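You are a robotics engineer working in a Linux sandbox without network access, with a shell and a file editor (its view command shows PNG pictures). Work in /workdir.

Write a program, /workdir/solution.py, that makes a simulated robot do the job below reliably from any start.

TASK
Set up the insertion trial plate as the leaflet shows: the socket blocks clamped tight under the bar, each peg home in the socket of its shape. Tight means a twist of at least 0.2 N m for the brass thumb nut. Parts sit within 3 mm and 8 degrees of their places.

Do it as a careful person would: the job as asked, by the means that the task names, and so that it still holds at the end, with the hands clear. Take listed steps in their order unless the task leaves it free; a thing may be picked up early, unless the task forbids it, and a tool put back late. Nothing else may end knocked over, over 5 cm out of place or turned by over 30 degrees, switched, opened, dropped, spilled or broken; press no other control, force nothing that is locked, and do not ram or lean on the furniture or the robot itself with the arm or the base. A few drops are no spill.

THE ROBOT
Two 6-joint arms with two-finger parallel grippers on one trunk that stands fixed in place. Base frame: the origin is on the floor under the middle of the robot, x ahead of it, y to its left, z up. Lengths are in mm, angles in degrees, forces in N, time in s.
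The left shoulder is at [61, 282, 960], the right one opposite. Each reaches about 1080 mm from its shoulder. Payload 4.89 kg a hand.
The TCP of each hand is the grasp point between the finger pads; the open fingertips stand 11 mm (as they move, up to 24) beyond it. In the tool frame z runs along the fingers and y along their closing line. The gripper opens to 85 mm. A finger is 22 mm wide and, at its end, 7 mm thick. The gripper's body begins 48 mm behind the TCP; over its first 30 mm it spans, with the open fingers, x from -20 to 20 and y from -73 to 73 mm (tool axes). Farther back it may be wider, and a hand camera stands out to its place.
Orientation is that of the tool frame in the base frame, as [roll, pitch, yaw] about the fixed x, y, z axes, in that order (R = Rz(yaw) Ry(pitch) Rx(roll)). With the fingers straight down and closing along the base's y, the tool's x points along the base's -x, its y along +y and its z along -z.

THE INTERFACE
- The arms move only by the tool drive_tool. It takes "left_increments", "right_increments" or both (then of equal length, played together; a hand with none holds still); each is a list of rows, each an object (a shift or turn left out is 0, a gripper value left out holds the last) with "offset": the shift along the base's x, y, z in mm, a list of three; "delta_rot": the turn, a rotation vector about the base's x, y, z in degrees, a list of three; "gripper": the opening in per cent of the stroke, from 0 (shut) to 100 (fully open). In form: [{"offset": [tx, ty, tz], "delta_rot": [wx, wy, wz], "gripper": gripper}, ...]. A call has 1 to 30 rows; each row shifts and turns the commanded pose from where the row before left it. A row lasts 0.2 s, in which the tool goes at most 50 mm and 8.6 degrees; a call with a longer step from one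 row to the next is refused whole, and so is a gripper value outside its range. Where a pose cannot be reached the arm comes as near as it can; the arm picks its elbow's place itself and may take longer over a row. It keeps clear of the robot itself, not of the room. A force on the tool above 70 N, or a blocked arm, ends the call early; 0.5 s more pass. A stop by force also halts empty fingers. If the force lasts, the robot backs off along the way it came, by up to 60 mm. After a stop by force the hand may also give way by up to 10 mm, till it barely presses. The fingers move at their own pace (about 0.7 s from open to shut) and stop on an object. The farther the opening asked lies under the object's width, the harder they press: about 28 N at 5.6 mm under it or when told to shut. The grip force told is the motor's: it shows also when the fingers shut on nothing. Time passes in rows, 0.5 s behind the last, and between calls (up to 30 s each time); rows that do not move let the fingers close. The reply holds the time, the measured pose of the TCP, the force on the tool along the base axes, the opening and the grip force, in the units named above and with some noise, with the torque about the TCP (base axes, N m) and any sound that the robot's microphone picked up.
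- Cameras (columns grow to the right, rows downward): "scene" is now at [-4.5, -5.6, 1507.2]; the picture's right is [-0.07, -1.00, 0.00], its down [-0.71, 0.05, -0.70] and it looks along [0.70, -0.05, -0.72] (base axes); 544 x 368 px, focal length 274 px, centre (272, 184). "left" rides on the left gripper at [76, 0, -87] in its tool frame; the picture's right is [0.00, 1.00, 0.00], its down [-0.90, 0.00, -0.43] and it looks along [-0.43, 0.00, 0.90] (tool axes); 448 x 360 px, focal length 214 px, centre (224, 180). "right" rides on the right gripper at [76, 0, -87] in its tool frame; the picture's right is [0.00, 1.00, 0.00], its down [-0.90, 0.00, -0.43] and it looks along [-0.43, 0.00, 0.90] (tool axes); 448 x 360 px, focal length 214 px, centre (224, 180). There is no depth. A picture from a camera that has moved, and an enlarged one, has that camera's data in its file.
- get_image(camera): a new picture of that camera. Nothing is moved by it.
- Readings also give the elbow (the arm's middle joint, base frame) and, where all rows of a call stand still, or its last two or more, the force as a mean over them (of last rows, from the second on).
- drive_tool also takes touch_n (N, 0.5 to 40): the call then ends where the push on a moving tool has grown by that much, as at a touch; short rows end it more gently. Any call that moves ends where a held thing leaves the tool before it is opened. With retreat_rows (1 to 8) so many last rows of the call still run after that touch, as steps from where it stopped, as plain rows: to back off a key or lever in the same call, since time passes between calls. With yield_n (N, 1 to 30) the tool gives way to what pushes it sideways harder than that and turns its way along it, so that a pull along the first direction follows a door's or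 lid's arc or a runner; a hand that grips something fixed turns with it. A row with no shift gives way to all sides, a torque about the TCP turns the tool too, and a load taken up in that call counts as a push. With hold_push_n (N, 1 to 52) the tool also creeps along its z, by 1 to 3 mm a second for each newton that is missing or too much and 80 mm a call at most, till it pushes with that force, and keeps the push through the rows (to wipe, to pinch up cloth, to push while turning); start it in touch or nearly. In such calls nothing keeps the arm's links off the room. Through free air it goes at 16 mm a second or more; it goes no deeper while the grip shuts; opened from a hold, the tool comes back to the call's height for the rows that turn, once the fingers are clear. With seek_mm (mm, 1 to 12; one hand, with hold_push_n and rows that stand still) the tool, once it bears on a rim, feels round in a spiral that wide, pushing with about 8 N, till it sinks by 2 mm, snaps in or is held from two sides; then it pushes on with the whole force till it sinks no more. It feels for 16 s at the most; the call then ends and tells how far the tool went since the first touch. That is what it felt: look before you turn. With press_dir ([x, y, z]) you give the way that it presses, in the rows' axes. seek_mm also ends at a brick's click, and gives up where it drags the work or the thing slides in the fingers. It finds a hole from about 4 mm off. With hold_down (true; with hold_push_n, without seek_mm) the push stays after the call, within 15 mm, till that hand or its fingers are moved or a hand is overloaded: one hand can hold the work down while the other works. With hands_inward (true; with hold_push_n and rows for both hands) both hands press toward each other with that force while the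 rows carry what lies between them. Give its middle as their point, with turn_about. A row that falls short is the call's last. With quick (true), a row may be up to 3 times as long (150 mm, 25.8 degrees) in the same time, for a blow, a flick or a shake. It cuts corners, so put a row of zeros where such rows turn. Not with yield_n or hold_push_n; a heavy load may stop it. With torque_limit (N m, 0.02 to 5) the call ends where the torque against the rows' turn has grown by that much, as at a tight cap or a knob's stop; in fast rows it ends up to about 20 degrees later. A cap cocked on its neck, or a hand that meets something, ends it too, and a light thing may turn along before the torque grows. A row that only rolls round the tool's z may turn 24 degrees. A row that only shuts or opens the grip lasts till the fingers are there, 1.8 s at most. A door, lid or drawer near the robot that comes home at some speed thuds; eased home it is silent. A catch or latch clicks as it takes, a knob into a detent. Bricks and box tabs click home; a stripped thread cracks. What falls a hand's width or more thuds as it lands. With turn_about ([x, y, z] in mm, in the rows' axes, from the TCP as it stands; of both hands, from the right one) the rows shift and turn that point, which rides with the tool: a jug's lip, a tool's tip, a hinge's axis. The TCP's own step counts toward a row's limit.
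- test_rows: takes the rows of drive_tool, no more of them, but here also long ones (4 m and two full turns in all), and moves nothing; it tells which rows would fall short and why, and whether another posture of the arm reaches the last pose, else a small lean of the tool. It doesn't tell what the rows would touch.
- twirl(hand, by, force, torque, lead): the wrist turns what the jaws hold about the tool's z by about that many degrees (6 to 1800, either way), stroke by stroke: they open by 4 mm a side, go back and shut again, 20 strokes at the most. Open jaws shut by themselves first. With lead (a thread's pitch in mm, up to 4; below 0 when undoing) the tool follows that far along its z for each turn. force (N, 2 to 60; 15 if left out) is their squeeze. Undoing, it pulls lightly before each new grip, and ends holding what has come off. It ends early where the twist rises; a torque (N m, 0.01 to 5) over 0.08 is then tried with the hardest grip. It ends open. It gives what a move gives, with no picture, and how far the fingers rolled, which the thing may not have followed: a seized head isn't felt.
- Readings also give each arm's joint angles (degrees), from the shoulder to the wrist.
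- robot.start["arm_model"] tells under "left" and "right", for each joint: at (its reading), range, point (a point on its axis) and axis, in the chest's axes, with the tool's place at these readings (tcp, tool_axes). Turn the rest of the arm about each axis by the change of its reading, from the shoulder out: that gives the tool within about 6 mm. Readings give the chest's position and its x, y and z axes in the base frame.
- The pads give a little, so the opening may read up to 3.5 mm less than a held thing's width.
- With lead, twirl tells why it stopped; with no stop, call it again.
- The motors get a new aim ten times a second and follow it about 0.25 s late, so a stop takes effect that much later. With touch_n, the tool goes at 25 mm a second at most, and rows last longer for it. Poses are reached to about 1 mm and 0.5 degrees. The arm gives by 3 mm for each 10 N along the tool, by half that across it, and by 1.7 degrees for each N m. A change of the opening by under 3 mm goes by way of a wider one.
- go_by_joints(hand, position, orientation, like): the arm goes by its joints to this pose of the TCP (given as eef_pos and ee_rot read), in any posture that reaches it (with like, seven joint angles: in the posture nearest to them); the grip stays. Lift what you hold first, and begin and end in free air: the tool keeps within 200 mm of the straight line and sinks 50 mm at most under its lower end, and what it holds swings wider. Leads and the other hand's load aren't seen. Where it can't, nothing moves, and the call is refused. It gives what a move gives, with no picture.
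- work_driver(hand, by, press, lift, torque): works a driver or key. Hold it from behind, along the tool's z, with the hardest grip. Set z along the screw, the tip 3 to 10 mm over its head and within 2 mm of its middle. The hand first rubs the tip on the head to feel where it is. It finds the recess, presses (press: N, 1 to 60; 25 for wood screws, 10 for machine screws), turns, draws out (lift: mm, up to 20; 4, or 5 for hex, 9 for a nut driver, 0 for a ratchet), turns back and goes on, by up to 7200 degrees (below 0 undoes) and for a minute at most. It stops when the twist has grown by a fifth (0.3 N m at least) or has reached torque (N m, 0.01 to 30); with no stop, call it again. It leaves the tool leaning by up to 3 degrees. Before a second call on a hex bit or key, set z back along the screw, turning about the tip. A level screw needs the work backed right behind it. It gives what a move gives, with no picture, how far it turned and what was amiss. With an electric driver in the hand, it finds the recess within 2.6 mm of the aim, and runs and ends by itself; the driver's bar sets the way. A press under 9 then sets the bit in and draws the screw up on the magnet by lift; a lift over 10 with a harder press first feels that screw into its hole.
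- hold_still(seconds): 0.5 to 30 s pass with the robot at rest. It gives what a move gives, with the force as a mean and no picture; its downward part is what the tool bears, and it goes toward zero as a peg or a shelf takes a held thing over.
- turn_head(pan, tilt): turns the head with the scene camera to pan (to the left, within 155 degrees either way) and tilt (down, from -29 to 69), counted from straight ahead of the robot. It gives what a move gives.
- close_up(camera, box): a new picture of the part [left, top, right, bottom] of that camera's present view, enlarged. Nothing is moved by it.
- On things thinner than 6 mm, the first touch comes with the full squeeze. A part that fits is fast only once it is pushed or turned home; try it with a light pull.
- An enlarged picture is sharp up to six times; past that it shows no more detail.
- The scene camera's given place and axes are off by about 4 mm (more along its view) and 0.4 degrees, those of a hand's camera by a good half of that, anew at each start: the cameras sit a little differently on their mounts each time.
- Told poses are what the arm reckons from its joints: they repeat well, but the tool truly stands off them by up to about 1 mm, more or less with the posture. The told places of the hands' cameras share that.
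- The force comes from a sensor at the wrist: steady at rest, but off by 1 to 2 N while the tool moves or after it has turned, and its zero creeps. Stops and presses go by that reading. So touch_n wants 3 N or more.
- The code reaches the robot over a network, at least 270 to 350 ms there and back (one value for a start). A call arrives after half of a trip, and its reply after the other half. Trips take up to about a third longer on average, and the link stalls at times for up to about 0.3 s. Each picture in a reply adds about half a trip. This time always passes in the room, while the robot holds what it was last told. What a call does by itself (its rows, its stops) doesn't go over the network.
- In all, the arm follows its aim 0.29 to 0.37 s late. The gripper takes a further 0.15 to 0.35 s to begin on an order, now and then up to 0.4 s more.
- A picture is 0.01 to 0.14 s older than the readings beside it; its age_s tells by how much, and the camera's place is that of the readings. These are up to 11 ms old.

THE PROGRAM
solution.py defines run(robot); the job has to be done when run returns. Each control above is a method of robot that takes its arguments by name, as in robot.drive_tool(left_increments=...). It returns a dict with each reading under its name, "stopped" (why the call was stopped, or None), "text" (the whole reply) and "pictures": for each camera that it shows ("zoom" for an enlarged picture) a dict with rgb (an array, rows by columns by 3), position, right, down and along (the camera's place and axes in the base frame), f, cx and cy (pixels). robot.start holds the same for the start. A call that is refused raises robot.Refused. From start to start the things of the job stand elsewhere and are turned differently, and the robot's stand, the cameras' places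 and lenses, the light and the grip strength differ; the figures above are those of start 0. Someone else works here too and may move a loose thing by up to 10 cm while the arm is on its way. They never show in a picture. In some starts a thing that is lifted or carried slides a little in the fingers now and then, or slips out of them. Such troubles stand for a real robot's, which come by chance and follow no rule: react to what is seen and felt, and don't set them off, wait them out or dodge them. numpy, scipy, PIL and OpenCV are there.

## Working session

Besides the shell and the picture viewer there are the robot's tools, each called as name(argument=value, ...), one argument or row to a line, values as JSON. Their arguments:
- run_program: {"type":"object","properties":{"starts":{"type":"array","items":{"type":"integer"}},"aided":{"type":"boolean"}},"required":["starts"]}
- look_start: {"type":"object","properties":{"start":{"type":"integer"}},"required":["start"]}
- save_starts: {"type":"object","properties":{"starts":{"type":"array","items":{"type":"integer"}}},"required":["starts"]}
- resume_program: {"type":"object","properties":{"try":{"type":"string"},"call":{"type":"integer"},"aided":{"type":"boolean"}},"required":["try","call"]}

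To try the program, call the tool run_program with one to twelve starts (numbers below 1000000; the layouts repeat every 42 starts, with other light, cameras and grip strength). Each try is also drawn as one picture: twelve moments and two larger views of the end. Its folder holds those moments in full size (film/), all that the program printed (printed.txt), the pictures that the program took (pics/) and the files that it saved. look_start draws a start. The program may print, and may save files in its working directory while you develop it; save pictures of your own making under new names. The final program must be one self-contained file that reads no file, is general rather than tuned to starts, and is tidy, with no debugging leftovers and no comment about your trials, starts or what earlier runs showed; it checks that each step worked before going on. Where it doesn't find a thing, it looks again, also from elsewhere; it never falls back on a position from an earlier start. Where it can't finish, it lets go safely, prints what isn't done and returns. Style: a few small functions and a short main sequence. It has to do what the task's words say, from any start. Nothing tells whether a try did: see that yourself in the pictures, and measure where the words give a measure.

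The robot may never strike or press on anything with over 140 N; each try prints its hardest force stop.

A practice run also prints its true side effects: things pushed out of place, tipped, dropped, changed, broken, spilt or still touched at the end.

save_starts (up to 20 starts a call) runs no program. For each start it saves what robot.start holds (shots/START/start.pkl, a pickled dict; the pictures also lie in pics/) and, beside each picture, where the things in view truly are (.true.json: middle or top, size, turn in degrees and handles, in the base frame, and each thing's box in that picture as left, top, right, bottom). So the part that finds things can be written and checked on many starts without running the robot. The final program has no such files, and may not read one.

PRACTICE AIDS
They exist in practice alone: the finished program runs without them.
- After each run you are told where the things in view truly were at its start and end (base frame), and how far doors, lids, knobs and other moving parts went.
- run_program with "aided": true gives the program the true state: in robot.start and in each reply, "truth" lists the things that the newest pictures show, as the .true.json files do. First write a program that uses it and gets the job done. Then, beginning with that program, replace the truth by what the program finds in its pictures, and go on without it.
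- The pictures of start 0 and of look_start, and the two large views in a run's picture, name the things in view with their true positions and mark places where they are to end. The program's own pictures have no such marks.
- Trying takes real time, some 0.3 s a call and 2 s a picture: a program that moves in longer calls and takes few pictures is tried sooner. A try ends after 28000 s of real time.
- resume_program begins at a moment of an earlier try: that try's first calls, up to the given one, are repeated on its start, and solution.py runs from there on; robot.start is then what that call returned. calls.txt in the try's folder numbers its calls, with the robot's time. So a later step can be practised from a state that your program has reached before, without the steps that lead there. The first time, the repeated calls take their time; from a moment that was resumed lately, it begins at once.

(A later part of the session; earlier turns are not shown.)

```bash
cd /workdir && cat src/a_shapes.py
```

```text
"""Sets up the insertion trial plate: socket blocks, clamp bar, thumb nuts, pegs.

Parts are found by matching the edges of their models to pictures: roughly with
the head camera, then closely with a hand camera. Lengths are in mm, angles in
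degrees; a pose is a 4 x 4 matrix in the base frame.
"""
from dataclasses import dataclass, field
from itertools import product

import cv2
import numpy as np
from scipy.spatial.transform import Rotation

# ------------------------------------------------------------------ poses

X, Y, Z = np.eye(3)


def shift(*offset):
    pose = np.eye(4)
    pose[:3, 3] = np.ravel(offset)
    return pose


def turn(rotvec):
    pose = np.eye(4)
    pose[:3, :3] = Rotation.from_rotvec(rotvec, degrees=True).as_matrix()
    return pose


def frame(origin, y_axis, z_axis):
    pose = shift(origin)
    pose[:3, :3] = np.column_stack([np.cross(y_axis, z_axis), y_axis, z_axis])
    return pose


def apply(pose, points):
    return np.asarray(points) @ pose[:3, :3].T + pose[:3, 3]


def turn_about(pose, rotvec, point):
    return shift(point) @ turn(rotvec) @ shift(-np.asarray(point)) @ pose


def rotvec_between(start, end):
    return Rotation.from_matrix(end[:3, :3] @ start[:3, :3].T).as_rotvec(degrees=True)


def unit(vectors):
    return vectors / np.maximum(np.linalg.norm(vectors, axis=-1, keepdims=True), 1e-9)


def grid(*axes):
    return np.stack(np.meshgrid(*axes, indexing="ij"), -1).reshape(-1, len(axes))


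def span(half, step):
    return np.arange(-int(half / step), int(half / step) + 1) * float(step)


inv = np.linalg.inv

# ------------------------------------------------------------------ models


def rectangle(x0, x1, y0, y1):
    return np.array([(x0, y0), (x1, y0), (x1, y1), (x0, y1)], float)


def arc(x, y, radius, start, end, pieces):
    angles = np.radians(np.linspace(start, end, pieces + 1))
    return np.column_stack([x + radius * np.cos(angles), y + radius * np.sin(angles)])


def circle(x, y, radius, pieces=24):
    return arc(x, y, radius / np.cos(np.pi / pieces), 0, 360, pieces)[:-1]


def side_normals(outline):
    along = unit(np.roll(outline, -1, 0) - outline)
    return np.column_stack([along[:, 1], -along[:, 0], np.zeros(len(outline))])


def grown(outline, by):
    after = side_normals(outline)[:, :2]
    before = np.roll(after, 1, 0)
    return outline + by * (before + after) / (1 + (before * after).sum(1, keepdims=True))


def edge(start, end, face_a, face_b, step, smooth=False):
    """Samples of an edge: point, direction, the normals of its two faces, smoothness."""
    start, end = np.array(start, float), np.array(end, float)
    count = max(1, round(np.linalg.norm(end - start) / step))
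    points = start + np.outer((np.arange(count) + 0.5) / count, end - start)
    return np.column_stack([points, np.tile([*unit(end - start), *face_a, *face_b, smooth], (count, 1))])


def rim(outline, z, step, up=1, inner=0, outer=0):
    """A level loop of edges; inner and outer tell how far the faces beside it lean outward."""
    def face(side, lean):
        return np.sin(np.radians(lean)) * side + np.cos(np.radians(lean)) * up * Z
    return np.vstack([edge([*a, z], [*b, z], face(side, inner), face(side, outer), step)
                      for a, b, side in zip(outline, np.roll(outline, -1, 0), side_normals(outline))])


def prism_edges(outline, z0, z1, step, chamfer=0.0):
    sides = side_normals(outline)
    edges = [edge([*corner, z0 + chamfer], [*corner, z1 - chamfer], a, b, 1.5 * step, a @ b > 0.8)
             for corner, a, b in zip(outline, np.roll(sides, 1, 0), sides)]
    for z, up in ((z0, -1), (z1, 1)):
        edges.append(rim(outline, z - up * chamfer, step, up, 45 if chamfer else 0, 90))
        if chamfer:
            edges.append(rim(grown(outline, -chamfer), z, step, up, 0, 45))
    return np.vstack(edges)


class Prism:
    """A convex solid between two heights."""

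    def __init__(self, outline, z0, z1):
        sides = side_normals(outline)
        self.normals = np.vstack([sides, Z, -Z])
        self.limits = np.append((sides[:, :2] * outline).sum(1), [z1, -z0])
        self.corners = np.array([[*corner, z] for z in (z0, z1) for corner in outline])

    def distance(self, points):
        return (points @ self.normals.T - self.limits).max(-1)

    def hides(self, points, eye):
        room = self.limits - 0.5 - points @ self.normals.T
        rate = (eye - points) @ self.normals.T + 1e-9
        enter = np.where(rate < 0, room / rate, 0).max(1)
        leave = np.where(rate > 0, room / rate, 1).min(1)
        return np.maximum(enter, 0) < leave


@dataclass(eq=False)
class Shape:
    edges: np.ndarray
    solids: list
    grips: list = field(default_factory=list)   # (point, closing direction, width)
    twins: list = field(default_factory=lambda: [np.eye(4)])   # turns that leave it the same
    fallen: list = field(default_factory=list)  # turns that lay it on another face

    @property
    def corners(self):
        return np.vstack([solid.corners for solid in self.solids])

    def resting(self, attitude):
        """The pose, turned by attitude, with the middle over the origin and the foot at z = 0."""
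        corners = apply(attitude, self.corners)
        low, high = corners.min(0), corners.max(0)
        return shift(-(low[0] + high[0]) / 2, -(low[1] + high[1]) / 2, -low[2]) @ attitude


TABLE_Z = 740.0
PLATE_HEIGHT, POCKET_DEPTH = 12.0, 6.0
POCKET_YS, POCKET_X = (96, 32, -32, -96), 4.0
STUD_YS, STUD_X, STUD_HEIGHT = (146, -146), 27.0, 35.0
BLOCK_HEIGHT, TONGUE_HEIGHT, SOCKET_DEPTH = 34.0, 12.0, 26.0
BAR_HEIGHT, NUT_HEIGHT, PEG_LENGTH = 12.0, 15.0, 60.0
HALF_TURN = turn(180 * Z)
SECTIONS = {
    "arch": np.vstack([[(-8.5, -9), (8.5, -9)], arc(0, 0.5, 8.5, 0, 180, 8)]),
    "oval": np.vstack([arc(6, 0, 6, -90, 90, 6), arc(-6, 0, 6, 90, 270, 6)]),
    "keystone": np.array([(-6, -8), (6, -8), (11, 8), (-11, 8)], float),
    "diamond": np.array([(14, 0), (0, 10), (-14, 0), (0, -10)], float),
}
LEAFLET_ORDER = (("red", "arch"), ("green", "oval"), ("yellow", "keystone"), ("purple", "diamond"))


def plate_shape():
    """Its origin is the middle of the top face; the studs stand on the +x side."""
    outline = rectangle(-49, 49, -162, 162)
    edges = [rim(outline, 0, 4)]
    edges += [rim(rectangle(POCKET_X - 32.45, POCKET_X + 32.45, y - 21.45, y + 21.45), 0, 6) for y in POCKET_YS]
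    edges += [rim(circle(x, y, 4, 12), 0, 3) for x in (-1, -35) for y in STUD_YS]
    edges += [edge([*corner, 6], [*corner, STUD_HEIGHT - 2], a, b, 3, True) for y in STUD_YS
              for ring in [circle(STUD_X, y, 2.98)]
              for corner, a, b in zip(ring, np.roll(side_normals(ring), 1, 0), side_normals(ring))]
    studs = [Prism(circle(STUD_X, y, 3, 8), 0, STUD_HEIGHT) for y in STUD_YS]
    return Shape(np.vstack(edges), [Prism(outline, -PLATE_HEIGHT, 0)] + studs)


def block_shape(section):
    """Its origin lies under the socket; the tongue points along +y."""
    tower, tongue = rectangle(-20, 20, -20, 20), rectangle(-20, 20, 20, 42)
    edges = np.vstack([prism_edges(grown(tower, -0.2), 0.2, BLOCK_HEIGHT - 0.2, 3),
                       prism_edges(grown(tongue, -0.2), 0.2, TONGUE_HEIGHT - 0.2, 3)])
    seam = (abs(edges[:, 1] - 20) < 0.3) & (edges[:, 2] < TONGUE_HEIGHT)
    edges = np.vstack([edges[~seam], rim(grown(section, 1.43), BLOCK_HEIGHT, 2)])
    return Shape(edges, [Prism(tower, 0, BLOCK_HEIGHT), Prism(tongue, 0, TONGUE_HEIGHT)],
                 grips=[((0, 0, 22), X, 40), ((0, 0, 24), Y, 40)],
                 fallen=[turn(90 * Y), turn(-90 * Y), turn(90 * X), turn(180 * Y), turn(-135 * X)])


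def peg_shape(section):
    sides = side_normals(section)
    lengths = np.linalg.norm(np.roll(section, -1, 0) - section, axis=1)
    flats = sides[lengths > 8]
    grips = [((0, 0, 48), a, np.ptp(section @ a[:2])) for i, a in enumerate(flats)
             if (flats[i + 1:] @ a < -0.999).any()]
    same = all(np.linalg.norm(section + corner, axis=1).min() < 0.01 for corner in section)
    twins = [np.eye(4), HALF_TURN] if same else [np.eye(4)]
    twins += [shift(0, 0, PEG_LENGTH) @ turn(180 * Y) @ twin for twin in twins]
    return Shape(prism_edges(section, 0, PEG_LENGTH, 2, chamfer=0.9), [Prism(section, 0, PEG_LENGTH)],
                 grips, twins, [inv(frame([0, 0, 0], Z, -side)) for side in flats if side[0] > -0.01])


def bar_shape():
    beam, handle = rectangle(-158, 158, -7.5, 7.5), rectangle(-22, 22, -7, 7)
    edges = [prism_edges(grown(beam, -0.2), 0.2, BAR_HEIGHT - 0.1, 4),
             prism_edges(grown(handle, -0.3), BAR_HEIGHT, 39.8, 2)]
    edges += [rim(circle(x, 0, 3.75, 8), BAR_HEIGHT, 3) for x in STUD_YS]
    return Shape(np.vstack(edges), [Prism(beam, 0, BAR_HEIGHT), Prism(handle, BAR_HEIGHT, 40)],
                 grips=[((0, 0, 32), Y, 14)], twins=[np.eye(4), HALF_TURN],
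                 fallen=[turn(90 * X)])


def nut_shape():
    head, hub = circle(0, 0, 12.35, 32), circle(0, 0, 7.1, 16)
    edges = [prism_edges(head, 5, NUT_HEIGHT, 2.5), prism_edges(hub, 0, 5, 2.5),
             rim(circle(0, 0, 3.8, 16), NUT_HEIGHT, 2), rim(circle(0, 0, 3.8, 16), 0, 2, up=-1)]
    return Shape(np.vstack(edges), [Prism(circle(0, 0, 12.4, 12), 5, NUT_HEIGHT), Prism(circle(0, 0, 7, 8), 0, 5)],
                 grips=[((0, 0, 10), X, 25)], twins=[turn(a * Z) for a in range(0, 360, 30)],
                 fallen=[turn(180 * X), turn(90 * X)])


def pad_marks():
    """The light side faces of the fully open finger pads, in the tool frame."""
    edges = []
    for side in (-1, 1):
        inner, outer, back = side * 44.27, side * 49.38, side * 42.79
        edges += [edge([11, y, -22], [11, y, 5], X, X, 1) for y in (inner, outer)]
        edges += [edge([11, inner + side, z], [11, outer - side, z], X, X, 0.25) for z in (-24.75, 9.3)]
        edges.append(edge([-11, back, -18], [-11, back, 2], X, X, 1))
    return Shape(np.vstack(edges), [])


PLATE, BAR, NUT, PADS = plate_shape(), bar_shape(), nut_shape(), pad_marks()
BLOCKS = {colour: block_shape(SECTIONS[name]) for colour, name in LEAFLET_ORDER}
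PEGS = {name: peg_shape(section) for name, section in SECTIONS.items()}


def fingertip(opening):
    """How far the fingertips stand beyond the TCP; they swing on an arc."""
    return np.sqrt(57.15 ** 2 - (opening / 2 - 5.7) ** 2) - 32.7


def hand_boxes(opening):
    """The gripper and its camera as boxes (low corner, high corner) in the tool frame."""
    tip, half = fingertip(opening), opening / 2
    finger = [((-11, half, tip - 8), (11, half + 7.5, tip)),
              ((-11, half, tip - 35), (11, half + 15, tip - 8)),
              ((-20, half, tip - 47), (20, half + 19, tip - 35)),
              ((-20, half, tip - 62), (20, min(half + 36, 74), tip - 47))]
    mirrored = [((x0, -y1, z0), (x1, -y0, z1)) for (x0, y0, z0), (x1, y1, z1) in finger]
    wide = min(half + 50, 74)
    return finger + mirrored + [((-20, -wide, -78), (20, wide, -48)), ((-40, -70, -150), (40, 70, -78)),
                                ((40, -28, -125), (102, 28, -70))]
```

```bash
cd /workdir && cat src/b_vision.py src/c_arm.py src/x4.py
```

```text
# ------------------------------------------------------------------ edge matching

DIRECTIONS = 12


class View:
    """A picture and its camera, whose pose has x to the right, y down and z along the view."""

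    def __init__(self, picture, camera):
        self.rgb = np.asarray(picture["rgb"], np.float32)
        self.camera, self.focal = camera, picture["f"]
        self.centre = np.array([picture["cx"], picture["cy"]]) - 0.5
        self.covered = np.zeros(self.rgb.shape[:2], np.uint8)
        self.smooth = cv2.GaussianBlur(self.rgb, (0, 0), 0.8)
        self.maps = {}

    def project(self, points):
        local = (points - self.camera[:3, 3]) @ self.camera[:3, :3]
        return self.centre + self.focal * local[..., :2] / np.maximum(local[..., 2:], 1)

    def scale(self, points):
        """Pixels to the mm at these points."""
        return self.focal / np.maximum((points - self.camera[:3, 3]) @ self.camera[:3, 2], 1)

    def ground(self, pixels, z):
        """Where these pixels look at the height z."""
        pixels = np.asarray(pixels, float)
        rays = np.concatenate([(pixels - self.centre) / self.focal, np.ones_like(pixels[..., :1])], -1)
        rays = rays @ self.camera[:3, :3].T
        return self.camera[:3, 3] + rays * (z - self.camera[2, 3]) / np.minimum(rays[..., 2:], -1e-3)

    def cover(self, hulls):
        """Marks what lies behind these convex bodies as not to be seen."""
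        self.covered[:] = 0
        for corners in hulls:
            pixels = np.clip(self.project(corners), -9999, 9999).astype(np.int32)
            cv2.fillConvexPoly(self.covered, cv2.convexHull(pixels), 1)
        return self

    def lookup(self, pixels):
        """The rows and columns of these pixels, and whether they are in plain view."""
        height, width = self.covered.shape
        cols = np.clip(pixels[..., 0] + 0.5, 0, width - 1).astype(np.intp)
        rows = np.clip(pixels[..., 1] + 0.5, 0, height - 1).astype(np.intp)
        inside = (cols > 2) & (cols < width - 3) & (rows > 2) & (rows < height - 3)
        return rows, cols, inside & (self.covered[rows, cols] == 0)

    def edge_map(self, slack):
        """For each direction, how surely (0 to 1) a sharp edge lies within slack pixels."""
        if slack in self.maps:
            return self.maps[slack]
        if slack:
            disc = cv2.getStructuringElement(cv2.MORPH_ELLIPSE, (2 * slack + 1,) * 2)
            maps = [cv2.blur(cv2.dilate(layer, disc), (slack | 1,) * 2) for layer in self.edge_map(0)]
        else:
            detail = cv2.GaussianBlur(self.rgb, (0, 0), 1.0) - cv2.GaussianBlur(self.rgb, (0, 0), 4.0)
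            gx, gy = (cv2.Sobel(detail, cv2.CV_32F, *order) / 8 for order in ((1, 0), (0, 1)))
            xx, xy, yy = (cv2.GaussianBlur((a * b).sum(2), (0, 0), 1.0) for a, b in ((gx, gx), (gx, gy), (gy, gy)))
            self.noise = max(float(np.percentile(np.sqrt(xx + yy), 35)), 0.15)
            maps = []
            for angle in np.arange(DIRECTIONS) * np.pi / DIRECTIONS:
                c, s = float(np.cos(angle)), float(np.sin(angle))
                across = np.maximum(c * c * xx + 2 * c * s * xy + s * s * yy, 0)
                strength = np.sqrt(across) - 1.7 * np.sqrt(np.maximum(xx + yy - across, 0))
                strength = np.maximum(strength, 0)
                maps.append(strength / (strength + 1.5 * self.noise))
        self.maps[slack] = np.array(maps)
        return self.maps[slack]


def visible_edges(shape, pose, view):
    """The model's edge points that face the camera, and their normals in the picture."""
    eye = apply(inv(pose), view.camera[:3, 3])
    edges = shape.edges
    a, b = (((eye - edges[:, :3]) * edges[:, k:k + 3]).sum(1) > 0 for k in (6, 9))
    edges = edges[np.where(edges[:, 12] > 0, a != b, a | b)]
    for solid in shape.solids:
        edges = edges[~solid.hides(edges[:, :3], eye)]
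    points = apply(pose, edges[:, :3])
    along = (view.project(points + edges[:, 3:6] @ pose[:3, :3].T) - view.project(points))
    plain = np.linalg.norm(along, axis=1) > 0.2 * view.scale(points)
    return points[plain], unit(along[plain, ::-1] * [1, -1])


def scores(shape, views, pose, shifts, slack):
    """For each shift of the pose, the share of the model's edges that the views show."""
    total, count = np.zeros(len(shifts)), np.zeros(len(shifts))
    for view in views:
        points, normals = visible_edges(shape, pose, view)
        if not len(points):
            continue
        layers = np.round(np.arctan2(normals[:, 1], normals[:, 0]) / np.pi * DIRECTIONS).astype(int) % DIRECTIONS
        rows, cols, seen = view.lookup(view.project(points + shifts[:, None]))
        pixels = int(min(round(slack * np.median(view.scale(points))), 9))
        total += (view.edge_map(pixels)[layers, rows, cols] * seen).sum(1)
        count += seen.sum(1)
    return total / (count + 10)


def search(shape, views, poses, shifts, slack):
    """The best shift of each of these poses, as (score, pose), best first."""
    found = []
    for pose in poses:
        result = scores(shape, views, pose, shifts, slack)
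        found.append((result.max(), shift(shifts[result.argmax()]) @ pose))
    return sorted(found, key=lambda item: -item[0])


def nearest_edges(view, pixels, normals, reach):
    """How far along the normals the clearest near edge lies, in pixels, and how clear it is."""
    steps = span(reach + 1.5, 0.5)
    profile = 0
    for aside in (-1.2, 0, 1.2):
        at = pixels[:, None] + normals[:, None] * steps[:, None] + aside * normals[:, None, ::-1] * [1, -1]
        profile += cv2.remap(view.smooth, *at.astype(np.float32).transpose(2, 0, 1), cv2.INTER_LINEAR) / 3
    slope = np.linalg.norm(profile[:, 2:] - profile[:, :-2], axis=2)
    before, here, after, steps = slope[:, :-2], slope[:, 1:-1], slope[:, 2:], steps[2:-2]
    view.edge_map(0)
    clear = (here ** 2 / (here ** 2 + (5 * view.noise) ** 2)) * (here > before) * (here >= after)
    best = np.arange(len(pixels)), (clear * np.exp(-(steps / reach) ** 2)).argmax(1)
    bend = np.minimum(before[best] - 2 * here[best] + after[best], -1e-6)
    return steps[best[1]] + np.clip(0.25 * (before[best] - after[best]) / bend, -0.5, 0.5), clear[best]


def refine(shape, views, pose, axes, leeway):
    """Least squares fit to the edges. leeway tells how far the pose may be off, in mm along
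    and in degrees about the axes of the frame axes. Returns (score, pose)."""
    moved, leeway = np.zeros(6), np.array(leeway, float)
    origin, basis = axes[:3, 3], axes[:3, :3]
    for reach in (0.8, 0.6, 0.45, 0.35, 0.35):
        normal, pull = np.diag(leeway ** -2), -moved / leeway ** 2
        for view in views:
            points, normals = visible_edges(shape, pose, view)
            seen = view.lookup(view.project(points))[2]
            if not seen.any():
                continue
            points, normals = points[seen], normals[seen]
            pixels, scale = view.project(points), np.median(view.scale(points))
            reach_px = max(reach * scale, 1.2)
            offsets, clear = nearest_edges(view, pixels, normals, reach_px)
            motions = [axis for axis in basis.T] + [np.cross(np.radians(axis), points - origin) for axis in basis.T]
            slopes = np.column_stack([((view.project(points + 0.01 * motion) - pixels) * normals).sum(1) * 100
                                      for motion in motions])
            weights = clear / (1 + (2 * offsets / reach_px) ** 2) / (0.7 ** 2 + (0.15 * scale) ** 2)
            normal += slopes.T @ (slopes * weights[:, None])
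            pull += slopes.T @ (offsets * weights)
        step = np.linalg.solve(normal, pull)
        moved += step
        pose = shift(basis @ step[:3]) @ turn_about(pose, basis @ step[3:], origin)
    return scores(shape, views, pose, np.zeros((1, 3)), 0)[0], pose


def settle(shape, views, pose, lift=0.0):
    """Fine fit of a thing at rest that is within 2 mm of pose, and within lift in height."""
    corners = apply(pose, shape.corners)
    middle = (corners.min(0) + corners.max(0)) / 2
    step = min(np.degrees(0.6 / np.linalg.norm((corners - middle)[:, :2], axis=1).max()), 2.5)
    poses = [turn_about(pose, angle * Z, middle) for angle in span(3 * step, step)]
    pose = search(shape, views, poses, grid(span(2.1, 0.7), span(2.1, 0.7), span(lift, 1.5)), 0.3)[0][1]
    return refine(shape, views, pose, shift(middle), (2, 2, 0.5 + lift / 2, 0.2, 0.2, 3 * step))


def find(shape, views, spot, radius, attitudes, heights):
    """Looks for a thing at rest near spot, turned any way about the vertical. Returns (score, pose)."""
    found = []
    for attitude in attitudes:
        rest = shape.resting(attitude)
        size = np.linalg.norm(apply(rest, shape.corners)[:, :2], axis=1).max()
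        upright = [twin for twin in shape.twins if (attitude @ twin @ inv(attitude))[2, 2] > 0.99]
        yaws = np.arange(0, 360 / len(upright), min(np.degrees(2.2 / size), 8)) if len(upright) < 9 else [0]
        poses = [shift(spot[0], spot[1], TABLE_Z) @ turn(yaw * Z) @ rest for yaw in yaws]
        found += search(shape, views, poses, grid(span(radius, 2), span(radius, 2), heights), 1.2)
    found.sort(key=lambda item: -item[0])
    distinct = []
    for _, pose in found[:30]:
        if len(distinct) < 4 and all(np.linalg.norm(rotvec_between(pose, other)) > 15 for other in distinct):
            distinct.append(pose)
    lift = 3.0 if len(heights) > 1 else 0.0
    return max((settle(shape, views, pose, lift) for pose in distinct), key=lambda item: item[0])


MOUNT = shift(75.9, 0, -87) @ turn(-25.5 * Y) @ turn(90 * Z)


def told_camera(picture):
    camera = shift(picture["position"])
    axes = np.column_stack([picture["right"], picture["down"], picture["along"]])
    camera[:3, :3] = Rotation.from_matrix(axes).as_matrix()
    return camera


def fit_mount(pictures):
    """The hand camera's true pose in the tool frame, from pictures of the open fingers."""
    views = [View(picture, MOUNT) for picture in pictures]
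    coarse = grid(span(8, 0.8), span(8, 0.8), span(15, 1.0)) @ MOUNT[:3, :3].T
    pose = search(PADS, views, [np.eye(4)], coarse, 0.5)[0][1]
    pose = search(PADS, views, [pose], grid(span(1, 0.25), span(1, 0.25), span(2, 0.4)) @ MOUNT[:3, :3].T, 0)[0][1]
    score, pose = refine(PADS, views, pose, np.eye(4), (2, 2, 2, 0.25, 0.25, 0.25))
    return score, inv(pose) @ MOUNT


# ------------------------------------------------------------------ reach and clearance

HANDS = ("left", "right")
SIDE = {"left": 1, "right": -1}
DOWN = turn(180 * Y)
ARM_LENGTH, WRIST_LIMIT = 812.0, 168.0


def posture(hand, tool):
    """For this tool pose: the distance from shoulder to wrist, the wrist's height,
    the heading of the arm, and the angle of its last joint."""
    pivot = tool[:3, 3] - 242 * tool[:3, 2] - [60, 420 * SIDE[hand], 960]
    heading = np.arctan2(pivot[1], pivot[0]) + SIDE[hand] * np.arcsin(133 / max(np.hypot(*pivot[:2]), 140))
    ahead, aside = np.array([np.cos(heading), np.sin(heading), 0]), np.array([-np.sin(heading), np.cos(heading), 0])
    link = unit(np.cross(tool[:3, 2], aside))
    wrist = pivot - 100 * link
    twist = np.arctan2(np.cross(tool[:3, 0], link) @ tool[:3, 2] * -1, -tool[:3, 0] @ link)
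    return np.hypot(wrist @ ahead, wrist[2]), 960 + wrist[2], np.degrees(heading), np.degrees(twist)


def reachable(hand, tool):
    length, height, _, twist = posture(hand, tool)
    return 300 < length < ARM_LENGTH and height > TABLE_Z + 135 and abs(twist) < WRIST_LIMIT


def lean_of(tool):
    """The level rotation vector that leans a tool which points straight down into this one."""
    axis = np.cross(-Z, tool[:3, 2])
    return unit(axis) * np.degrees(np.arctan2(np.linalg.norm(axis), -tool[2, 2]))


def yaw_of(hand, tool):
    """The tool's turn about the vertical, counted the way round that its last joint goes."""
    upright = turn(-lean_of(tool)) @ tool
    yaw = np.degrees(np.arctan2(-upright[1, 0], -upright[0, 0]))
    expected = sum(posture(hand, tool)[2:])
    return expected + (yaw - expected + 180) % 360 - 180


def tool_pose(position, lean, yaw):
    return shift(position) @ turn(lean) @ turn(yaw * Z) @ DOWN


def rows_between(hand, start, end, step=45.0):
    """Rows of drive_tool that go in a straight line and keep the last joint in its range."""
    a, b = (np.concatenate([pose[:3, 3], lean_of(pose), [yaw_of(hand, pose)]]) for pose in (start, end))
    angle = np.linalg.norm((b - a)[3:5]) + abs(b[6] - a[6])
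    count = int(max(np.linalg.norm((b - a)[:3]) / step, angle / 8) + 1)
    poses = [tool_pose(s[:3], s[3:6], s[6]) for s in np.linspace(a, b, count + 1)]
    return [{"offset": (q[:3, 3] - p[:3, 3]).tolist(), "delta_rot": rotvec_between(p, q).tolist()}
            for p, q in zip(poses, poses[1:])]

import pickle
def run(robot):
    last=[robot.start]; log=[]
    def tool(h):
        T=shift(last[0][h+"_eef_pos"]); T[:3,:3]=Rotation.from_euler("xyz",last[0][h+"_ee_rot"],degrees=True).as_matrix(); return T
    def go(h,T):
        rows=rows_between(h,tool(h),T)+[{},{}]
        for i in range(0,len(rows),30): last[0]=robot.drive_tool(**{h+"_increments":rows[i:i+30]})
        e=np.linalg.norm(tool(h)[:3,3]-T[:3,3])
        if e>2.5: print("short",h,e,posture(h,T),last[0][h+"_joint angles"])
    def zoom(cam,uv,k,tag,truth=None):
        W,H=(544,368) if cam=="scene" else (448,360)
        u=np.clip(uv[0],k*W/H,W-k*W/H);v=np.clip(uv[1],k,H-k)
        r=robot.close_up(camera=cam,box=[int(round(b)) for b in (u-k*W/H,v-k,u+k*W/H,v+k)])
        log.append(dict(tag=tag,cam=cam,pic=r["pictures"]["zoom"],truth=truth or r.get("truth")))
    def hand_zoom(h,P,half,tag,truth=None):
        q=apply(inv(tool(h)@MOUNT),P); zoom(h,(224+214.5*q[0]/q[2],180+214.5*q[1]/q[2]),max(30,min(180,214.5*half/q[2])),tag,truth)
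    park={h:tool_pose([430,590*SIDE[h],1020],0*Z,0) for h in HANDS}
    for h in HANDS: go(h,park[h])
    last[0]=robot.turn_head(pan=0,tilt=44)
    r=robot.get_image(camera="scene"); pic=r["pictures"]["scene"]; log.append(dict(tag="scene",cam="scene",pic=pic,truth=r["truth"]))
    T=r["truth"]; V=View(pic,told_camera(pic))
    for y in (380,-40,-460):
        P=np.array([790,y,760.]); zoom("scene",V.project(P),200*V.scale(P),"survey")
    for h in HANDS:
        go(h,tool_pose([760,110*SIDE[h],930],0*Z,0))
        r=robot.get_image(camera=h); log.append(dict(tag="full",cam=h,pic=r["pictures"][h],truth=r["truth"]))
        hand_zoom(h,apply(tool(h),[0,0,-4]),47,"pads")
        for s in(-1,1): hand_zoom(h,apply(tool(h),[5,47*s,-8]),22,"pad")
        go(h,tool_pose([800,110*SIDE[h],850],0*Z,25*-SIDE[h]))
        r=robot.get_image(camera=h); log.append(dict(tag="full",cam=h,pic=r["pictures"][h],truth=r["truth"]))
        for t in sorted(T,key=lambda t:t["centre"][1]):
            c=np.array(t["centre"])
            if t["name"] in("leaflet","peg holder") or (c[1]>0)!=(h=="left"): continue
            for lean in (0,10,20,30):
                d=unit(np.array([c[0]-60,c[1]-420*SIDE[h],0])); yaw=np.degrees(np.arctan2(d[1],d[0]))*.5
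                P=tool_pose([0,0,0],lean*np.cross(d,Z),yaw); ray=P[:3,:3]@unit(np.array([-.36,0,1])); cam=P[:3,:3]@MOUNT[:3,3]
                P[:3,3]=c-cam-ray*(c[2]-cam[2]-(900 if "bar" in t["name"] else 850))/ray[2]
                if reachable(h,P): break
            go(h,P); hand_zoom(h,c,150 if "bar" in t["name"] else 50 if "block" in t["name"] else 42,"part",t)
        go(h,park[h])
    pickle.dump(log,open("log.pkl","wb"))
```

run_program(
  starts=[0],
  aided=true,
)

```text
start 0: the program ran to its end; ended at 67 s after 45 calls; force stops 0; side effects: none; picture: runs/008_start0/film.png
truly, at the start (base frame, mm): red socket block middle [674.0, 239.0, 757.0], turned -26.0 degrees; arch peg middle [662.0, -461.0, 770.0], turned 11.0 degrees; green socket block middle [878.0, 154.0, 757.0], turned 123.0 degrees; yellow socket block middle [927.0, -23.0, 757.0], turned -87.0 degrees; keystone peg middle [805.0, -365.0, 770.0], turned 82.0 degrees; purple socket block middle [940.0, 255.0, 757.0], turned -153.0 degrees; diamond peg middle [804.0, -299.0, 770.0], turned 139.0 degrees; clamp bar middle [700.0, -123.0, 760.0], turned 81.0 degrees; brass thumb nut middle [593.0, -186.0, 747.0], turned -102.0 degrees; brass thumb nut middle [654.0, -332.0, 747.0], turned 22.0 degrees
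truly, at the end (base frame, mm): red socket block middle [674.0, 239.0, 757.0], turned -26.0 degrees; arch peg middle [662.0, -461.0, 770.0], turned 11.0 degrees; green socket block middle [878.0, 154.0, 757.0], turned 123.0 degrees; oval peg middle [885.0, -524.0, 774.0], turned -38.0 degrees; yellow socket block middle [927.0, -23.0, 757.0], turned -87.0 degrees; keystone peg middle [805.0, -365.0, 770.0], turned 82.0 degrees; purple socket block middle [940.0, 255.0, 757.0], turned -153.0 degrees; diamond peg middle [804.0, -299.0, 770.0], turned 139.0 degrees; clamp bar middle [700.0, -123.0, 760.0], turned 81.0 degrees; brass thumb nut middle [593.0, -186.0, 747.0], turned -102.0 degrees; brass thumb nut middle [654.0, -332.0, 747.0], turned 22.0 degrees
```

run_program(
  starts=[43,44,45,46,47,48,49,50,51,52,53,54],
  aided=true,
)

```text
start 43: the program ran to its end; ended at 70 s after 45 calls; force stops 0; side effects: none; picture: runs/009_start43/film.png
truly, at the start (base frame, mm): red socket block middle [647.0, 205.0, 757.0], turned 136.0 degrees; arch peg middle [895.0, -433.0, 770.0], turned -76.0 degrees; green socket block middle [931.0, 127.0, 757.0], turned -111.0 degrees; oval peg middle [798.0, -416.0, 774.0], turned -22.0 degrees; yellow socket block middle [888.0, 216.0, 757.0], turned -20.0 degrees; keystone peg middle [934.0, -161.0, 770.0], turned 54.0 degrees; purple socket block middle [754.0, -62.0, 757.0], turned -33.0 degrees; diamond peg middle [746.0, -184.0, 770.0], turned -81.0 degrees; clamp bar middle [686.0, -124.0, 760.0], turned -87.0 degrees; brass thumb nut middle [633.0, -222.0, 747.0], turned -128.0 degrees; brass thumb nut middle [629.0, -166.0, 747.0], turned -170.0 degrees; peg holder middle [775.0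, -345.0, 749.0], turned -72.0 degrees
truly, at the end (base frame, mm): red socket block middle [647.0, 205.0, 757.0], turned 136.0 degrees; arch peg middle [895.0, -433.0, 770.0], turned -76.0 degrees; green socket block middle [931.0, 127.0, 757.0], turned -111.0 degrees; oval peg middle [798.0, -416.0, 774.0], turned -22.0 degrees; yellow socket block middle [888.0, 216.0, 757.0], turned -20.0 degrees; keystone peg middle [934.0, -161.0, 770.0], turned 54.0 degrees; purple socket block middle [754.0, -62.0, 757.0], turned -33.0 degrees; diamond peg middle [746.0, -184.0, 770.0], turned -81.0 degrees; clamp bar middle [686.0, -124.0, 760.0], turned -87.0 degrees; brass thumb nut middle [633.0, -222.0, 747.0], turned -128.0 degrees; brass thumb nut middle [629.0, -166.0, 747.0], turned -170.0 degrees

start 44: the program ran to its end; ended at 70 s after 45 calls; force stops 0; side effects: none; picture: runs/009_start44/film.png
truly, at the start (base frame, mm): red socket block middle [667.0, 434.0, 757.0], turned -39.0 degrees; arch peg middle [649.0, -20.0, 770.0], turned -141.0 degrees; green socket block middle [803.0, 503.0, 757.0], turned 71.0 degrees; oval peg middle [905.0, -292.0, 774.0], turned -25.0 degrees; yellow socket block middle [936.0, 295.0, 757.0], turned -47.0 degrees; keystone peg middle [735.0, -143.0, 770.0], turned 92.0 degrees; purple socket block middle [903.0, 447.0, 757.0], turned 102.0 degrees; diamond peg middle [691.0, -274.0, 770.0], turned 61.0 degrees; clamp bar middle [680.0, 172.0, 760.0], turned -116.0 degrees; brass thumb nut middle [713.0, -12.0, 747.0], turned -24.0 degrees; brass thumb nut middle [648.0, -131.0, 747.0], turned -36.0 degrees
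truly, at the end (base frame, mm): red socket block middle [667.0, 434.0, 757.0], turned -39.0 degrees; arch peg middle [649.0, -20.0, 770.0], turned -141.0 degrees; green socket block middle [803.0, 503.0, 757.0], turned 71.0 degrees; oval peg middle [905.0, -292.0, 774.0], turned -25.0 degrees; yellow socket block middle [936.0, 295.0, 757.0], turned -47.0 degrees; keystone peg middle [735.0, -143.0, 770.0], turned 92.0 degrees; purple socket block middle [903.0, 447.0, 757.0], turned 102.0 degrees; diamond peg middle [691.0, -274.0, 770.0], turned 61.0 degrees; clamp bar middle [680.0, 172.0, 760.0], turned -116.0 degrees; brass thumb nut middle [713.0, -12.0, 747.0], turned -24.0 degrees; brass thumb nut middle [648.0, -131.0, 747.0], turned -36.0 degrees

start 45: the program ran to its end; ended at 66 s after 45 calls; force stops 0; side effects: none; picture: runs/009_start45/film.png
truly, at the start (base frame, mm): red socket block middle [728.0, 391.0, 757.0], turned -69.0 degrees; arch peg middle [615.0, -110.0, 770.0], turned -92.0 degrees; green socket block middle [781.0, 200.0, 757.0], turned 174.0 degrees; oval peg middle [780.0, -385.0, 774.0], turned -40.0 degrees; yellow socket block middle [836.0, 321.0, 757.0], turned -121.0 degrees; keystone peg middle [713.0, -443.0, 770.0], turned 164.0 degrees; purple socket block middle [697.0, 267.0, 757.0], turned 124.0 degrees; diamond peg middle [840.0, -227.0, 770.0], turned 110.0 degrees; clamp bar middle [679.0, 51.0, 760.0], turned -94.0 degrees; brass thumb nut middle [655.0, -164.0, 747.0], turned 14.0 degrees; brass thumb nut middle [712.0, -333.0, 747.0], turned -153.0 degrees; peg holder middle [780.0, -310.0, 749.0], turned -90.0 degrees
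truly, at the end (base frame, mm): red socket block middle [728.0, 391.0, 757.0], turned -69.0 degrees; arch peg middle [615.0, -110.0, 770.0], turned -92.0 degrees; green socket block middle [781.0, 200.0, 757.0], turned 174.0 degrees; oval peg middle [780.0, -385.0, 774.0], turned -40.0 degrees; yellow socket block middle [836.0, 321.0, 757.0], turned -121.0 degrees; keystone peg middle [713.0, -443.0, 770.0], turned 164.0 degrees; purple socket block middle [697.0, 267.0, 757.0], turned 124.0 degrees; diamond peg middle [840.0, -227.0, 770.0], turned 110.0 degrees; clamp bar middle [679.0, 51.0, 760.0], turned -94.0 degrees; brass thumb nut middle [655.0, -164.0, 747.0], turned 14.0 degrees; brass thumb nut middle [712.0, -333.0, 747.0], turned -153.0 degrees

start 46: the program ran to its end; ended at 61 s after 43 calls; force stops 0; side effects: none; picture: runs/009_start46/film.png
truly, at the start (base frame, mm): red socket block middle [757.0, 149.0, 757.0], turned -99.0 degrees; arch peg middle [892.0, -631.0, 770.0], turned 51.0 degrees; green socket block middle [869.0, 83.0, 757.0], turned -135.0 degrees; yellow socket block middle [800.0, 277.0, 757.0], turned -97.0 degrees; keystone peg middle [803.0, -322.0, 770.0], turned -88.0 degrees; purple socket block middle [738.0, 64.0, 757.0], turned -65.0 degrees; diamond peg middle [669.0, -428.0, 770.0], turned -91.0 degrees; clamp bar middle [759.0, -141.0, 760.0], turned -86.0 degrees; brass thumb nut middle [688.0, -195.0, 747.0], turned 3.0 degrees; brass thumb nut middle [823.0, -246.0, 747.0], turned 40.0 degrees
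truly, at the end (base frame, mm): red socket block middle [757.0, 149.0, 757.0], turned -99.0 degrees; arch peg middle [892.0, -631.0, 770.0], turned 51.0 degrees; green socket block middle [869.0, 83.0, 757.0], turned -135.0 degrees; yellow socket block middle [800.0, 277.0, 757.0], turned -97.0 degrees; keystone peg middle [803.0, -322.0, 770.0], turned -88.0 degrees; purple socket block middle [738.0, 64.0, 757.0], turned -65.0 degrees; diamond peg middle [669.0, -428.0, 770.0], turned -91.0 degrees; clamp bar middle [759.0, -141.0, 760.0], turned -86.0 degrees; brass thumb nut middle [688.0, -195.0, 747.0], turned 3.0 degrees; brass thumb nut middle [823.0, -246.0, 747.0], turned 40.0 degrees

start 47: the program ran to its end; ended at 65 s after 45 calls; force stops 0; side effects: none; picture: runs/009_start47/film.png
truly, at the start (base frame, mm): red socket block middle [724.0, 158.0, 757.0], turned -145.0 degrees; arch peg middle [852.0, -275.0, 770.0], turned 171.0 degrees; green socket block middle [895.0, 158.0, 757.0], turned 68.0 degrees; oval peg middle [763.0, -514.0, 774.0], turned -50.0 degrees; yellow socket block middle [740.0, -31.0, 757.0], turned -87.0 degrees; keystone peg middle [925.0, -284.0, 770.0], turned 143.0 degrees; purple socket block middle [670.0, 331.0, 757.0], turned -152.0 degrees; diamond peg middle [736.0, -138.0, 770.0], turned 11.0 degrees; clamp bar middle [945.0, -68.0, 760.0], turned 101.0 degrees; brass thumb nut middle [671.0, -228.0, 747.0], turned 38.0 degrees; brass thumb nut middle [693.0, -350.0, 747.0], turned 45.0 degrees; peg holder middle [776.0, -440.0, 749.0], turned -100.0 degrees
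truly, at the end (base frame, mm): red socket block middle [724.0, 158.0, 757.0], turned -145.0 degrees; arch peg middle [852.0, -275.0, 770.0], turned 171.0 degrees; green socket block middle [895.0, 158.0, 757.0], turned 68.0 degrees; oval peg middle [763.0, -514.0, 774.0], turned -50.0 degrees; yellow socket block middle [740.0, -31.0, 757.0], turned -87.0 degrees; keystone peg middle [925.0, -284.0, 770.0], turned 143.0 degrees; purple socket block middle [670.0, 331.0, 757.0], turned -152.0 degrees; diamond peg middle [736.0, -138.0, 770.0], turned 11.0 degrees; clamp bar middle [945.0, -68.0, 760.0], turned 101.0 degrees; brass thumb nut middle [671.0, -228.0, 747.0], turned 38.0 degrees; brass thumb nut middle [693.0, -350.0, 747.0], turned 45.0 degrees

start 48: the program ran to its end; ended at 67 s after 45 calls; force stops 0; side effects: none; picture: runs/009_start48/film.png
truly, at the start (base frame, mm): red socket block middle [717.0, 204.0, 757.0], turned -76.0 degrees; arch peg middle [849.0, -278.0, 770.0], turned -135.0 degrees; green socket block middle [718.0, 306.0, 757.0], turned -69.0 degrees; oval peg middle [780.0, -335.0, 774.0], turned -40.0 degrees; yellow socket block middle [821.0, 329.0, 757.0], turned -66.0 degrees; keystone peg middle [845.0, -150.0, 770.0], turned -7.0 degrees; purple socket block middle [732.0, 414.0, 757.0], turned -6.0 degrees; diamond peg middle [892.0, -187.0, 770.0], turned 47.0 degrees; clamp bar middle [671.0, -11.0, 760.0], turned -105.0 degrees; brass thumb nut middle [715.0, -314.0, 747.0], turned 13.0 degrees; brass thumb nut middle [762.0, -444.0, 747.0], turned 62.0 degrees; peg holder middle [780.0, -260.0, 749.0], turned -90.0 degrees
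truly, at the end (base frame, mm): red socket block middle [717.0, 204.0, 757.0], turned -76.0 degrees; arch peg middle [849.0, -278.0, 770.0], turned -135.0 degrees; green socket block middle [718.0, 306.0, 757.0], turned -69.0 degrees; oval peg middle [780.0, -335.0, 774.0], turned -40.0 degrees; yellow socket block middle [821.0, 329.0, 757.0], turned -66.0 degrees; keystone peg middle [845.0, -150.0, 770.0], turned -7.0 degrees; purple socket block middle [732.0, 414.0, 757.0], turned -6.0 degrees; diamond peg middle [892.0, -187.0, 770.0], turned 47.0 degrees; clamp bar middle [671.0, -11.0, 760.0], turned -105.0 degrees; brass thumb nut middle [715.0, -314.0, 747.0], turned 13.0 degrees; brass thumb nut middle [762.0, -444.0, 747.0], turned 62.0 degrees

start 49: the program ran to its end; ended at 64 s after 45 calls; force stops 0; side effects: none; picture: runs/009_start49/film.png
truly, at the start (base frame, mm): red socket block middle [694.0, 292.0, 757.0], turned 110.0 degrees; arch peg middle [982.0, -343.0, 770.0], turned -83.0 degrees; green socket block middle [933.0, 141.0, 757.0], turned -19.0 degrees; oval peg middle [780.0, -435.0, 774.0], turned -40.0 degrees; yellow socket block middle [887.0, 315.0, 757.0], turned 19.0 degrees; keystone peg middle [944.0, -239.0, 770.0], turned 87.0 degrees; purple socket block middle [700.0, 97.0, 757.0], turned -116.0 degrees; diamond peg middle [756.0, -195.0, 770.0], turned -10.0 degrees; clamp bar middle [680.0, -130.0, 760.0], turned 94.0 degrees; brass thumb nut middle [737.0, -57.0, 747.0], turned 43.0 degrees; brass thumb nut middle [709.0, -443.0, 747.0], turned 9.0 degrees; peg holder middle [780.0, -360.0, 749.0], turned -90.0 degrees
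truly, at the end (base frame, mm): red socket block middle [694.0, 292.0, 757.0], turned 110.0 degrees; arch peg middle [982.0, -343.0, 770.0], turned -83.0 degrees; green socket block middle [933.0, 141.0, 757.0], turned -19.0 degrees; oval peg middle [780.0, -435.0, 774.0], turned -40.0 degrees; yellow socket block middle [887.0, 315.0, 757.0], turned 19.0 degrees; keystone peg middle [944.0, -239.0, 770.0], turned 87.0 degrees; purple socket block middle [700.0, 97.0, 757.0], turned -116.0 degrees; diamond peg middle [756.0, -195.0, 770.0], turned -10.0 degrees; clamp bar middle [680.0, -130.0, 760.0], turned 94.0 degrees; brass thumb nut middle [737.0, -57.0, 747.0], turned 43.0 degrees; brass thumb nut middle [709.0, -443.0, 747.0], turned 9.0 degrees

start 50: the program ran to its end; ended at 64 s after 45 calls; force stops 0; side effects: none; picture: runs/009_start50/film.png
truly, at the start (base frame, mm): red socket block middle [784.0, 333.0, 757.0], turned -146.0 degrees; arch peg middle [690.0, 32.0, 770.0], turned 171.0 degrees; green socket block middle [806.0, 202.0, 757.0], turned 90.0 degrees; oval peg middle [780.0, -385.0, 774.0], turned -40.0 degrees; yellow socket block middle [927.0, 9.0, 757.0], turned -76.0 degrees; keystone peg middle [727.0, -208.0, 770.0], turned 158.0 degrees; purple socket block middle [876.0, 374.0, 757.0], turned 20.0 degrees; diamond peg middle [699.0, -122.0, 770.0], turned -99.0 degrees; clamp bar middle [615.0, 110.0, 760.0], turned -84.0 degrees; brass thumb nut middle [945.0, -294.0, 747.0], turned -80.0 degrees; brass thumb nut middle [856.0, -236.0, 747.0], turned -120.0 degrees; peg holder middle [780.0, -310.0, 749.0], turned -90.0 degrees
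truly, at the end (base frame, mm): red socket block middle [784.0, 333.0, 757.0], turned -146.0 degrees; arch peg middle [690.0, 32.0, 770.0], turned 171.0 degrees; green socket block middle [806.0, 202.0, 757.0], turned 90.0 degrees; oval peg middle [780.0, -385.0, 774.0], turned -40.0 degrees; yellow socket block middle [927.0, 9.0, 757.0], turned -76.0 degrees; keystone peg middle [727.0, -208.0, 770.0], turned 158.0 degrees; purple socket block middle [868.0, 294.0, 757.0], turned 11.0 degrees; diamond peg middle [699.0, -122.0, 770.0], turned -99.0 degrees; clamp bar middle [615.0, 110.0, 760.0], turned -84.0 degrees; brass thumb nut middle [856.0, -236.0, 747.0], turned -120.0 degrees

start 51: the program ran to its end; ended at 65 s after 45 calls; force stops 0; side effects: none; picture: runs/009_start51/film.png
truly, at the start (base frame, mm): red socket block middle [924.0, 201.0, 757.0], turned -98.0 degrees; arch peg middle [778.0, -87.0, 770.0], turned -118.0 degrees; green socket block middle [715.0, 419.0, 757.0], turned 118.0 degrees; oval peg middle [793.0, -385.0, 774.0], turned -36.0 degrees; yellow socket block middle [1013.0, 377.0, 757.0], turned -176.0 degrees; keystone peg middle [791.0, 42.0, 770.0], turned -162.0 degrees; purple socket block middle [786.0, 212.0, 757.0], turned -166.0 degrees; diamond peg middle [881.0, 40.0, 776.0], turned -48.0 degrees; clamp bar middle [728.0, -1.0, 760.0], turned 90.0 degrees; brass thumb nut middle [775.0, -157.0, 747.0], turned 56.0 degrees; brass thumb nut middle [866.0, -175.0, 747.0], turned 158.0 degrees; peg holder middle [788.0, -310.0, 749.0], turned -86.0 degrees
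truly, at the end (base frame, mm): red socket block middle [924.0, 201.0, 757.0], turned -98.0 degrees; arch peg middle [778.0, -87.0, 770.0], turned -118.0 degrees; green socket block middle [715.0, 419.0, 757.0], turned 118.0 degrees; oval peg middle [793.0, -385.0, 774.0], turned -36.0 degrees; yellow socket block middle [1013.0, 377.0, 757.0], turned -176.0 degrees; keystone peg middle [791.0, 42.0, 770.0], turned -162.0 degrees; purple socket block middle [786.0, 212.0, 757.0], turned -166.0 degrees; diamond peg middle [881.0, 40.0, 776.0], turned -48.0 degrees; clamp bar middle [728.0, -1.0, 760.0], turned 90.0 degrees; brass thumb nut middle [775.0, -157.0, 747.0], turned 56.0 degrees; brass thumb nut middle [866.0, -175.0, 747.0], turned 158.0 degrees

start 52: the program ran to its end; ended at 69 s after 45 calls; force stops 0; side effects: none; picture: runs/009_start52/film.png
truly, at the start (base frame, mm): red socket block middle [641.0, 246.0, 757.0], turned -121.0 degrees; arch peg middle [632.0, -271.0, 770.0], turned 157.0 degrees; green socket block middle [918.0, 315.0, 757.0], turned -167.0 degrees; oval peg middle [756.0, -258.0, 774.0], turned -53.0 degrees; yellow socket block middle [725.0, 459.0, 757.0], turned -47.0 degrees; keystone peg middle [882.0, -114.0, 770.0], turned 89.0 degrees; purple socket block middle [647.0, 397.0, 757.0], turned 3.0 degrees; diamond peg middle [769.0, 134.0, 770.0], turned -59.0 degrees; clamp bar middle [717.0, 142.0, 760.0], turned -91.0 degrees; brass thumb nut middle [628.0, 127.0, 747.0], turned 89.0 degrees; brass thumb nut middle [972.0, -215.0, 747.0], turned 39.0 degrees; peg holder middle [773.0, -185.0, 749.0], turned -103.0 degrees
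truly, at the end (base frame, mm): red socket block middle [641.0, 246.0, 757.0], turned -121.0 degrees; arch peg middle [632.0, -271.0, 770.0], turned 157.0 degrees; green socket block middle [918.0, 315.0, 757.0], turned -167.0 degrees; oval peg middle [756.0, -258.0, 774.0], turned -53.0 degrees; yellow socket block middle [725.0, 459.0, 757.0], turned -47.0 degrees; keystone peg middle [882.0, -114.0, 770.0], turned 89.0 degrees; purple socket block middle [647.0, 397.0, 757.0], turned 3.0 degrees; diamond peg middle [769.0, 134.0, 770.0], turned -59.0 degrees; clamp bar middle [717.0, 142.0, 760.0], turned -91.0 degrees

start 53: the program ran to its end; ended at 65 s after 45 calls; force stops 0; side effects: none; picture: runs/009_start53/film.png
truly, at the start (base frame, mm): red socket block middle [630.0, 125.0, 757.0], turned 141.0 degrees; arch peg middle [690.0, -271.0, 770.0], turned 8.0 degrees; green socket block middle [670.0, 330.0, 757.0], turned 60.0 degrees; oval peg middle [818.0, -362.0, 774.0], turned -34.0 degrees; yellow socket block middle [896.0, 407.0, 757.0], turned 107.0 degrees; keystone peg middle [730.0, -355.0, 770.0], turned -131.0 degrees; purple socket block middle [837.0, 265.0, 757.0], turned -29.0 degrees; diamond peg middle [700.0, -132.0, 770.0], turned 44.0 degrees; clamp bar middle [716.0, 110.0, 760.0], turned -87.0 degrees; brass thumb nut middle [981.0, -158.0, 747.0], turned 111.0 degrees; brass thumb nut middle [659.0, -17.0, 747.0], turned -128.0 degrees
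truly, at the end (base frame, mm): red socket block middle [630.0, 125.0, 757.0], turned 141.0 degrees; arch peg middle [690.0, -271.0, 770.0], turned 8.0 degrees; green socket block middle [670.0, 330.0, 757.0], turned 60.0 degrees; oval peg middle [818.0, -362.0, 774.0], turned -34.0 degrees; yellow socket block middle [896.0, 407.0, 757.0], turned 107.0 degrees; keystone peg middle [730.0, -355.0, 770.0], turned -131.0 degrees; purple socket block middle [837.0, 265.0, 757.0], turned -29.0 degrees; diamond peg middle [700.0, -132.0, 770.0], turned 44.0 degrees; clamp bar middle [716.0, 110.0, 760.0], turned -87.0 degrees; brass thumb nut middle [659.0, -17.0, 747.0], turned -128.0 degrees

start 54: the program ran to its end; ended at 67 s after 45 calls; force stops 0; side effects: none; picture: runs/009_start54/film.png
truly, at the start (base frame, mm): red socket block middle [622.0, -70.0, 757.0], turned -124.0 degrees; arch peg middle [698.0, -371.0, 770.0], turned 4.0 degrees; green socket block middle [931.0, 187.0, 757.0], turned 168.0 degrees; oval peg middle [792.0, -529.0, 774.0], turned -33.0 degrees; yellow socket block middle [942.0, -114.0, 757.0], turned 165.0 degrees; keystone peg middle [750.0, -9.0, 770.0], turned 169.0 degrees; purple socket block middle [756.0, 130.0, 757.0], turned 114.0 degrees; diamond peg middle [801.0, -309.0, 770.0], turned -150.0 degrees; clamp bar middle [701.0, -118.0, 760.0], turned -85.0 degrees; brass thumb nut middle [621.0, -253.0, 747.0], turned 34.0 degrees; brass thumb nut middle [969.0, -274.0, 747.0], turned 13.0 degrees; peg holder middle [784.0, -455.0, 749.0], turned -83.0 degrees
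truly, at the end (base frame, mm): red socket block middle [622.0, -70.0, 757.0], turned -124.0 degrees; arch peg middle [698.0, -371.0, 770.0], turned 4.0 degrees; green socket block middle [931.0, 187.0, 757.0], turned 168.0 degrees; oval peg middle [792.0, -529.0, 774.0], turned -33.0 degrees; yellow socket block middle [942.0, -114.0, 757.0], turned 165.0 degrees; keystone peg middle [750.0, -9.0, 770.0], turned 169.0 degrees; purple socket block middle [756.0, 130.0, 757.0], turned 114.0 degrees; diamond peg middle [801.0, -309.0, 770.0], turned -150.0 degrees; clamp bar middle [701.0, -118.0, 760.0], turned -85.0 degrees; brass thumb nut middle [621.0, -253.0, 747.0], turned 34.0 degrees; brass thumb nut middle [969.0, -274.0, 747.0], turned 13.0 degrees
```

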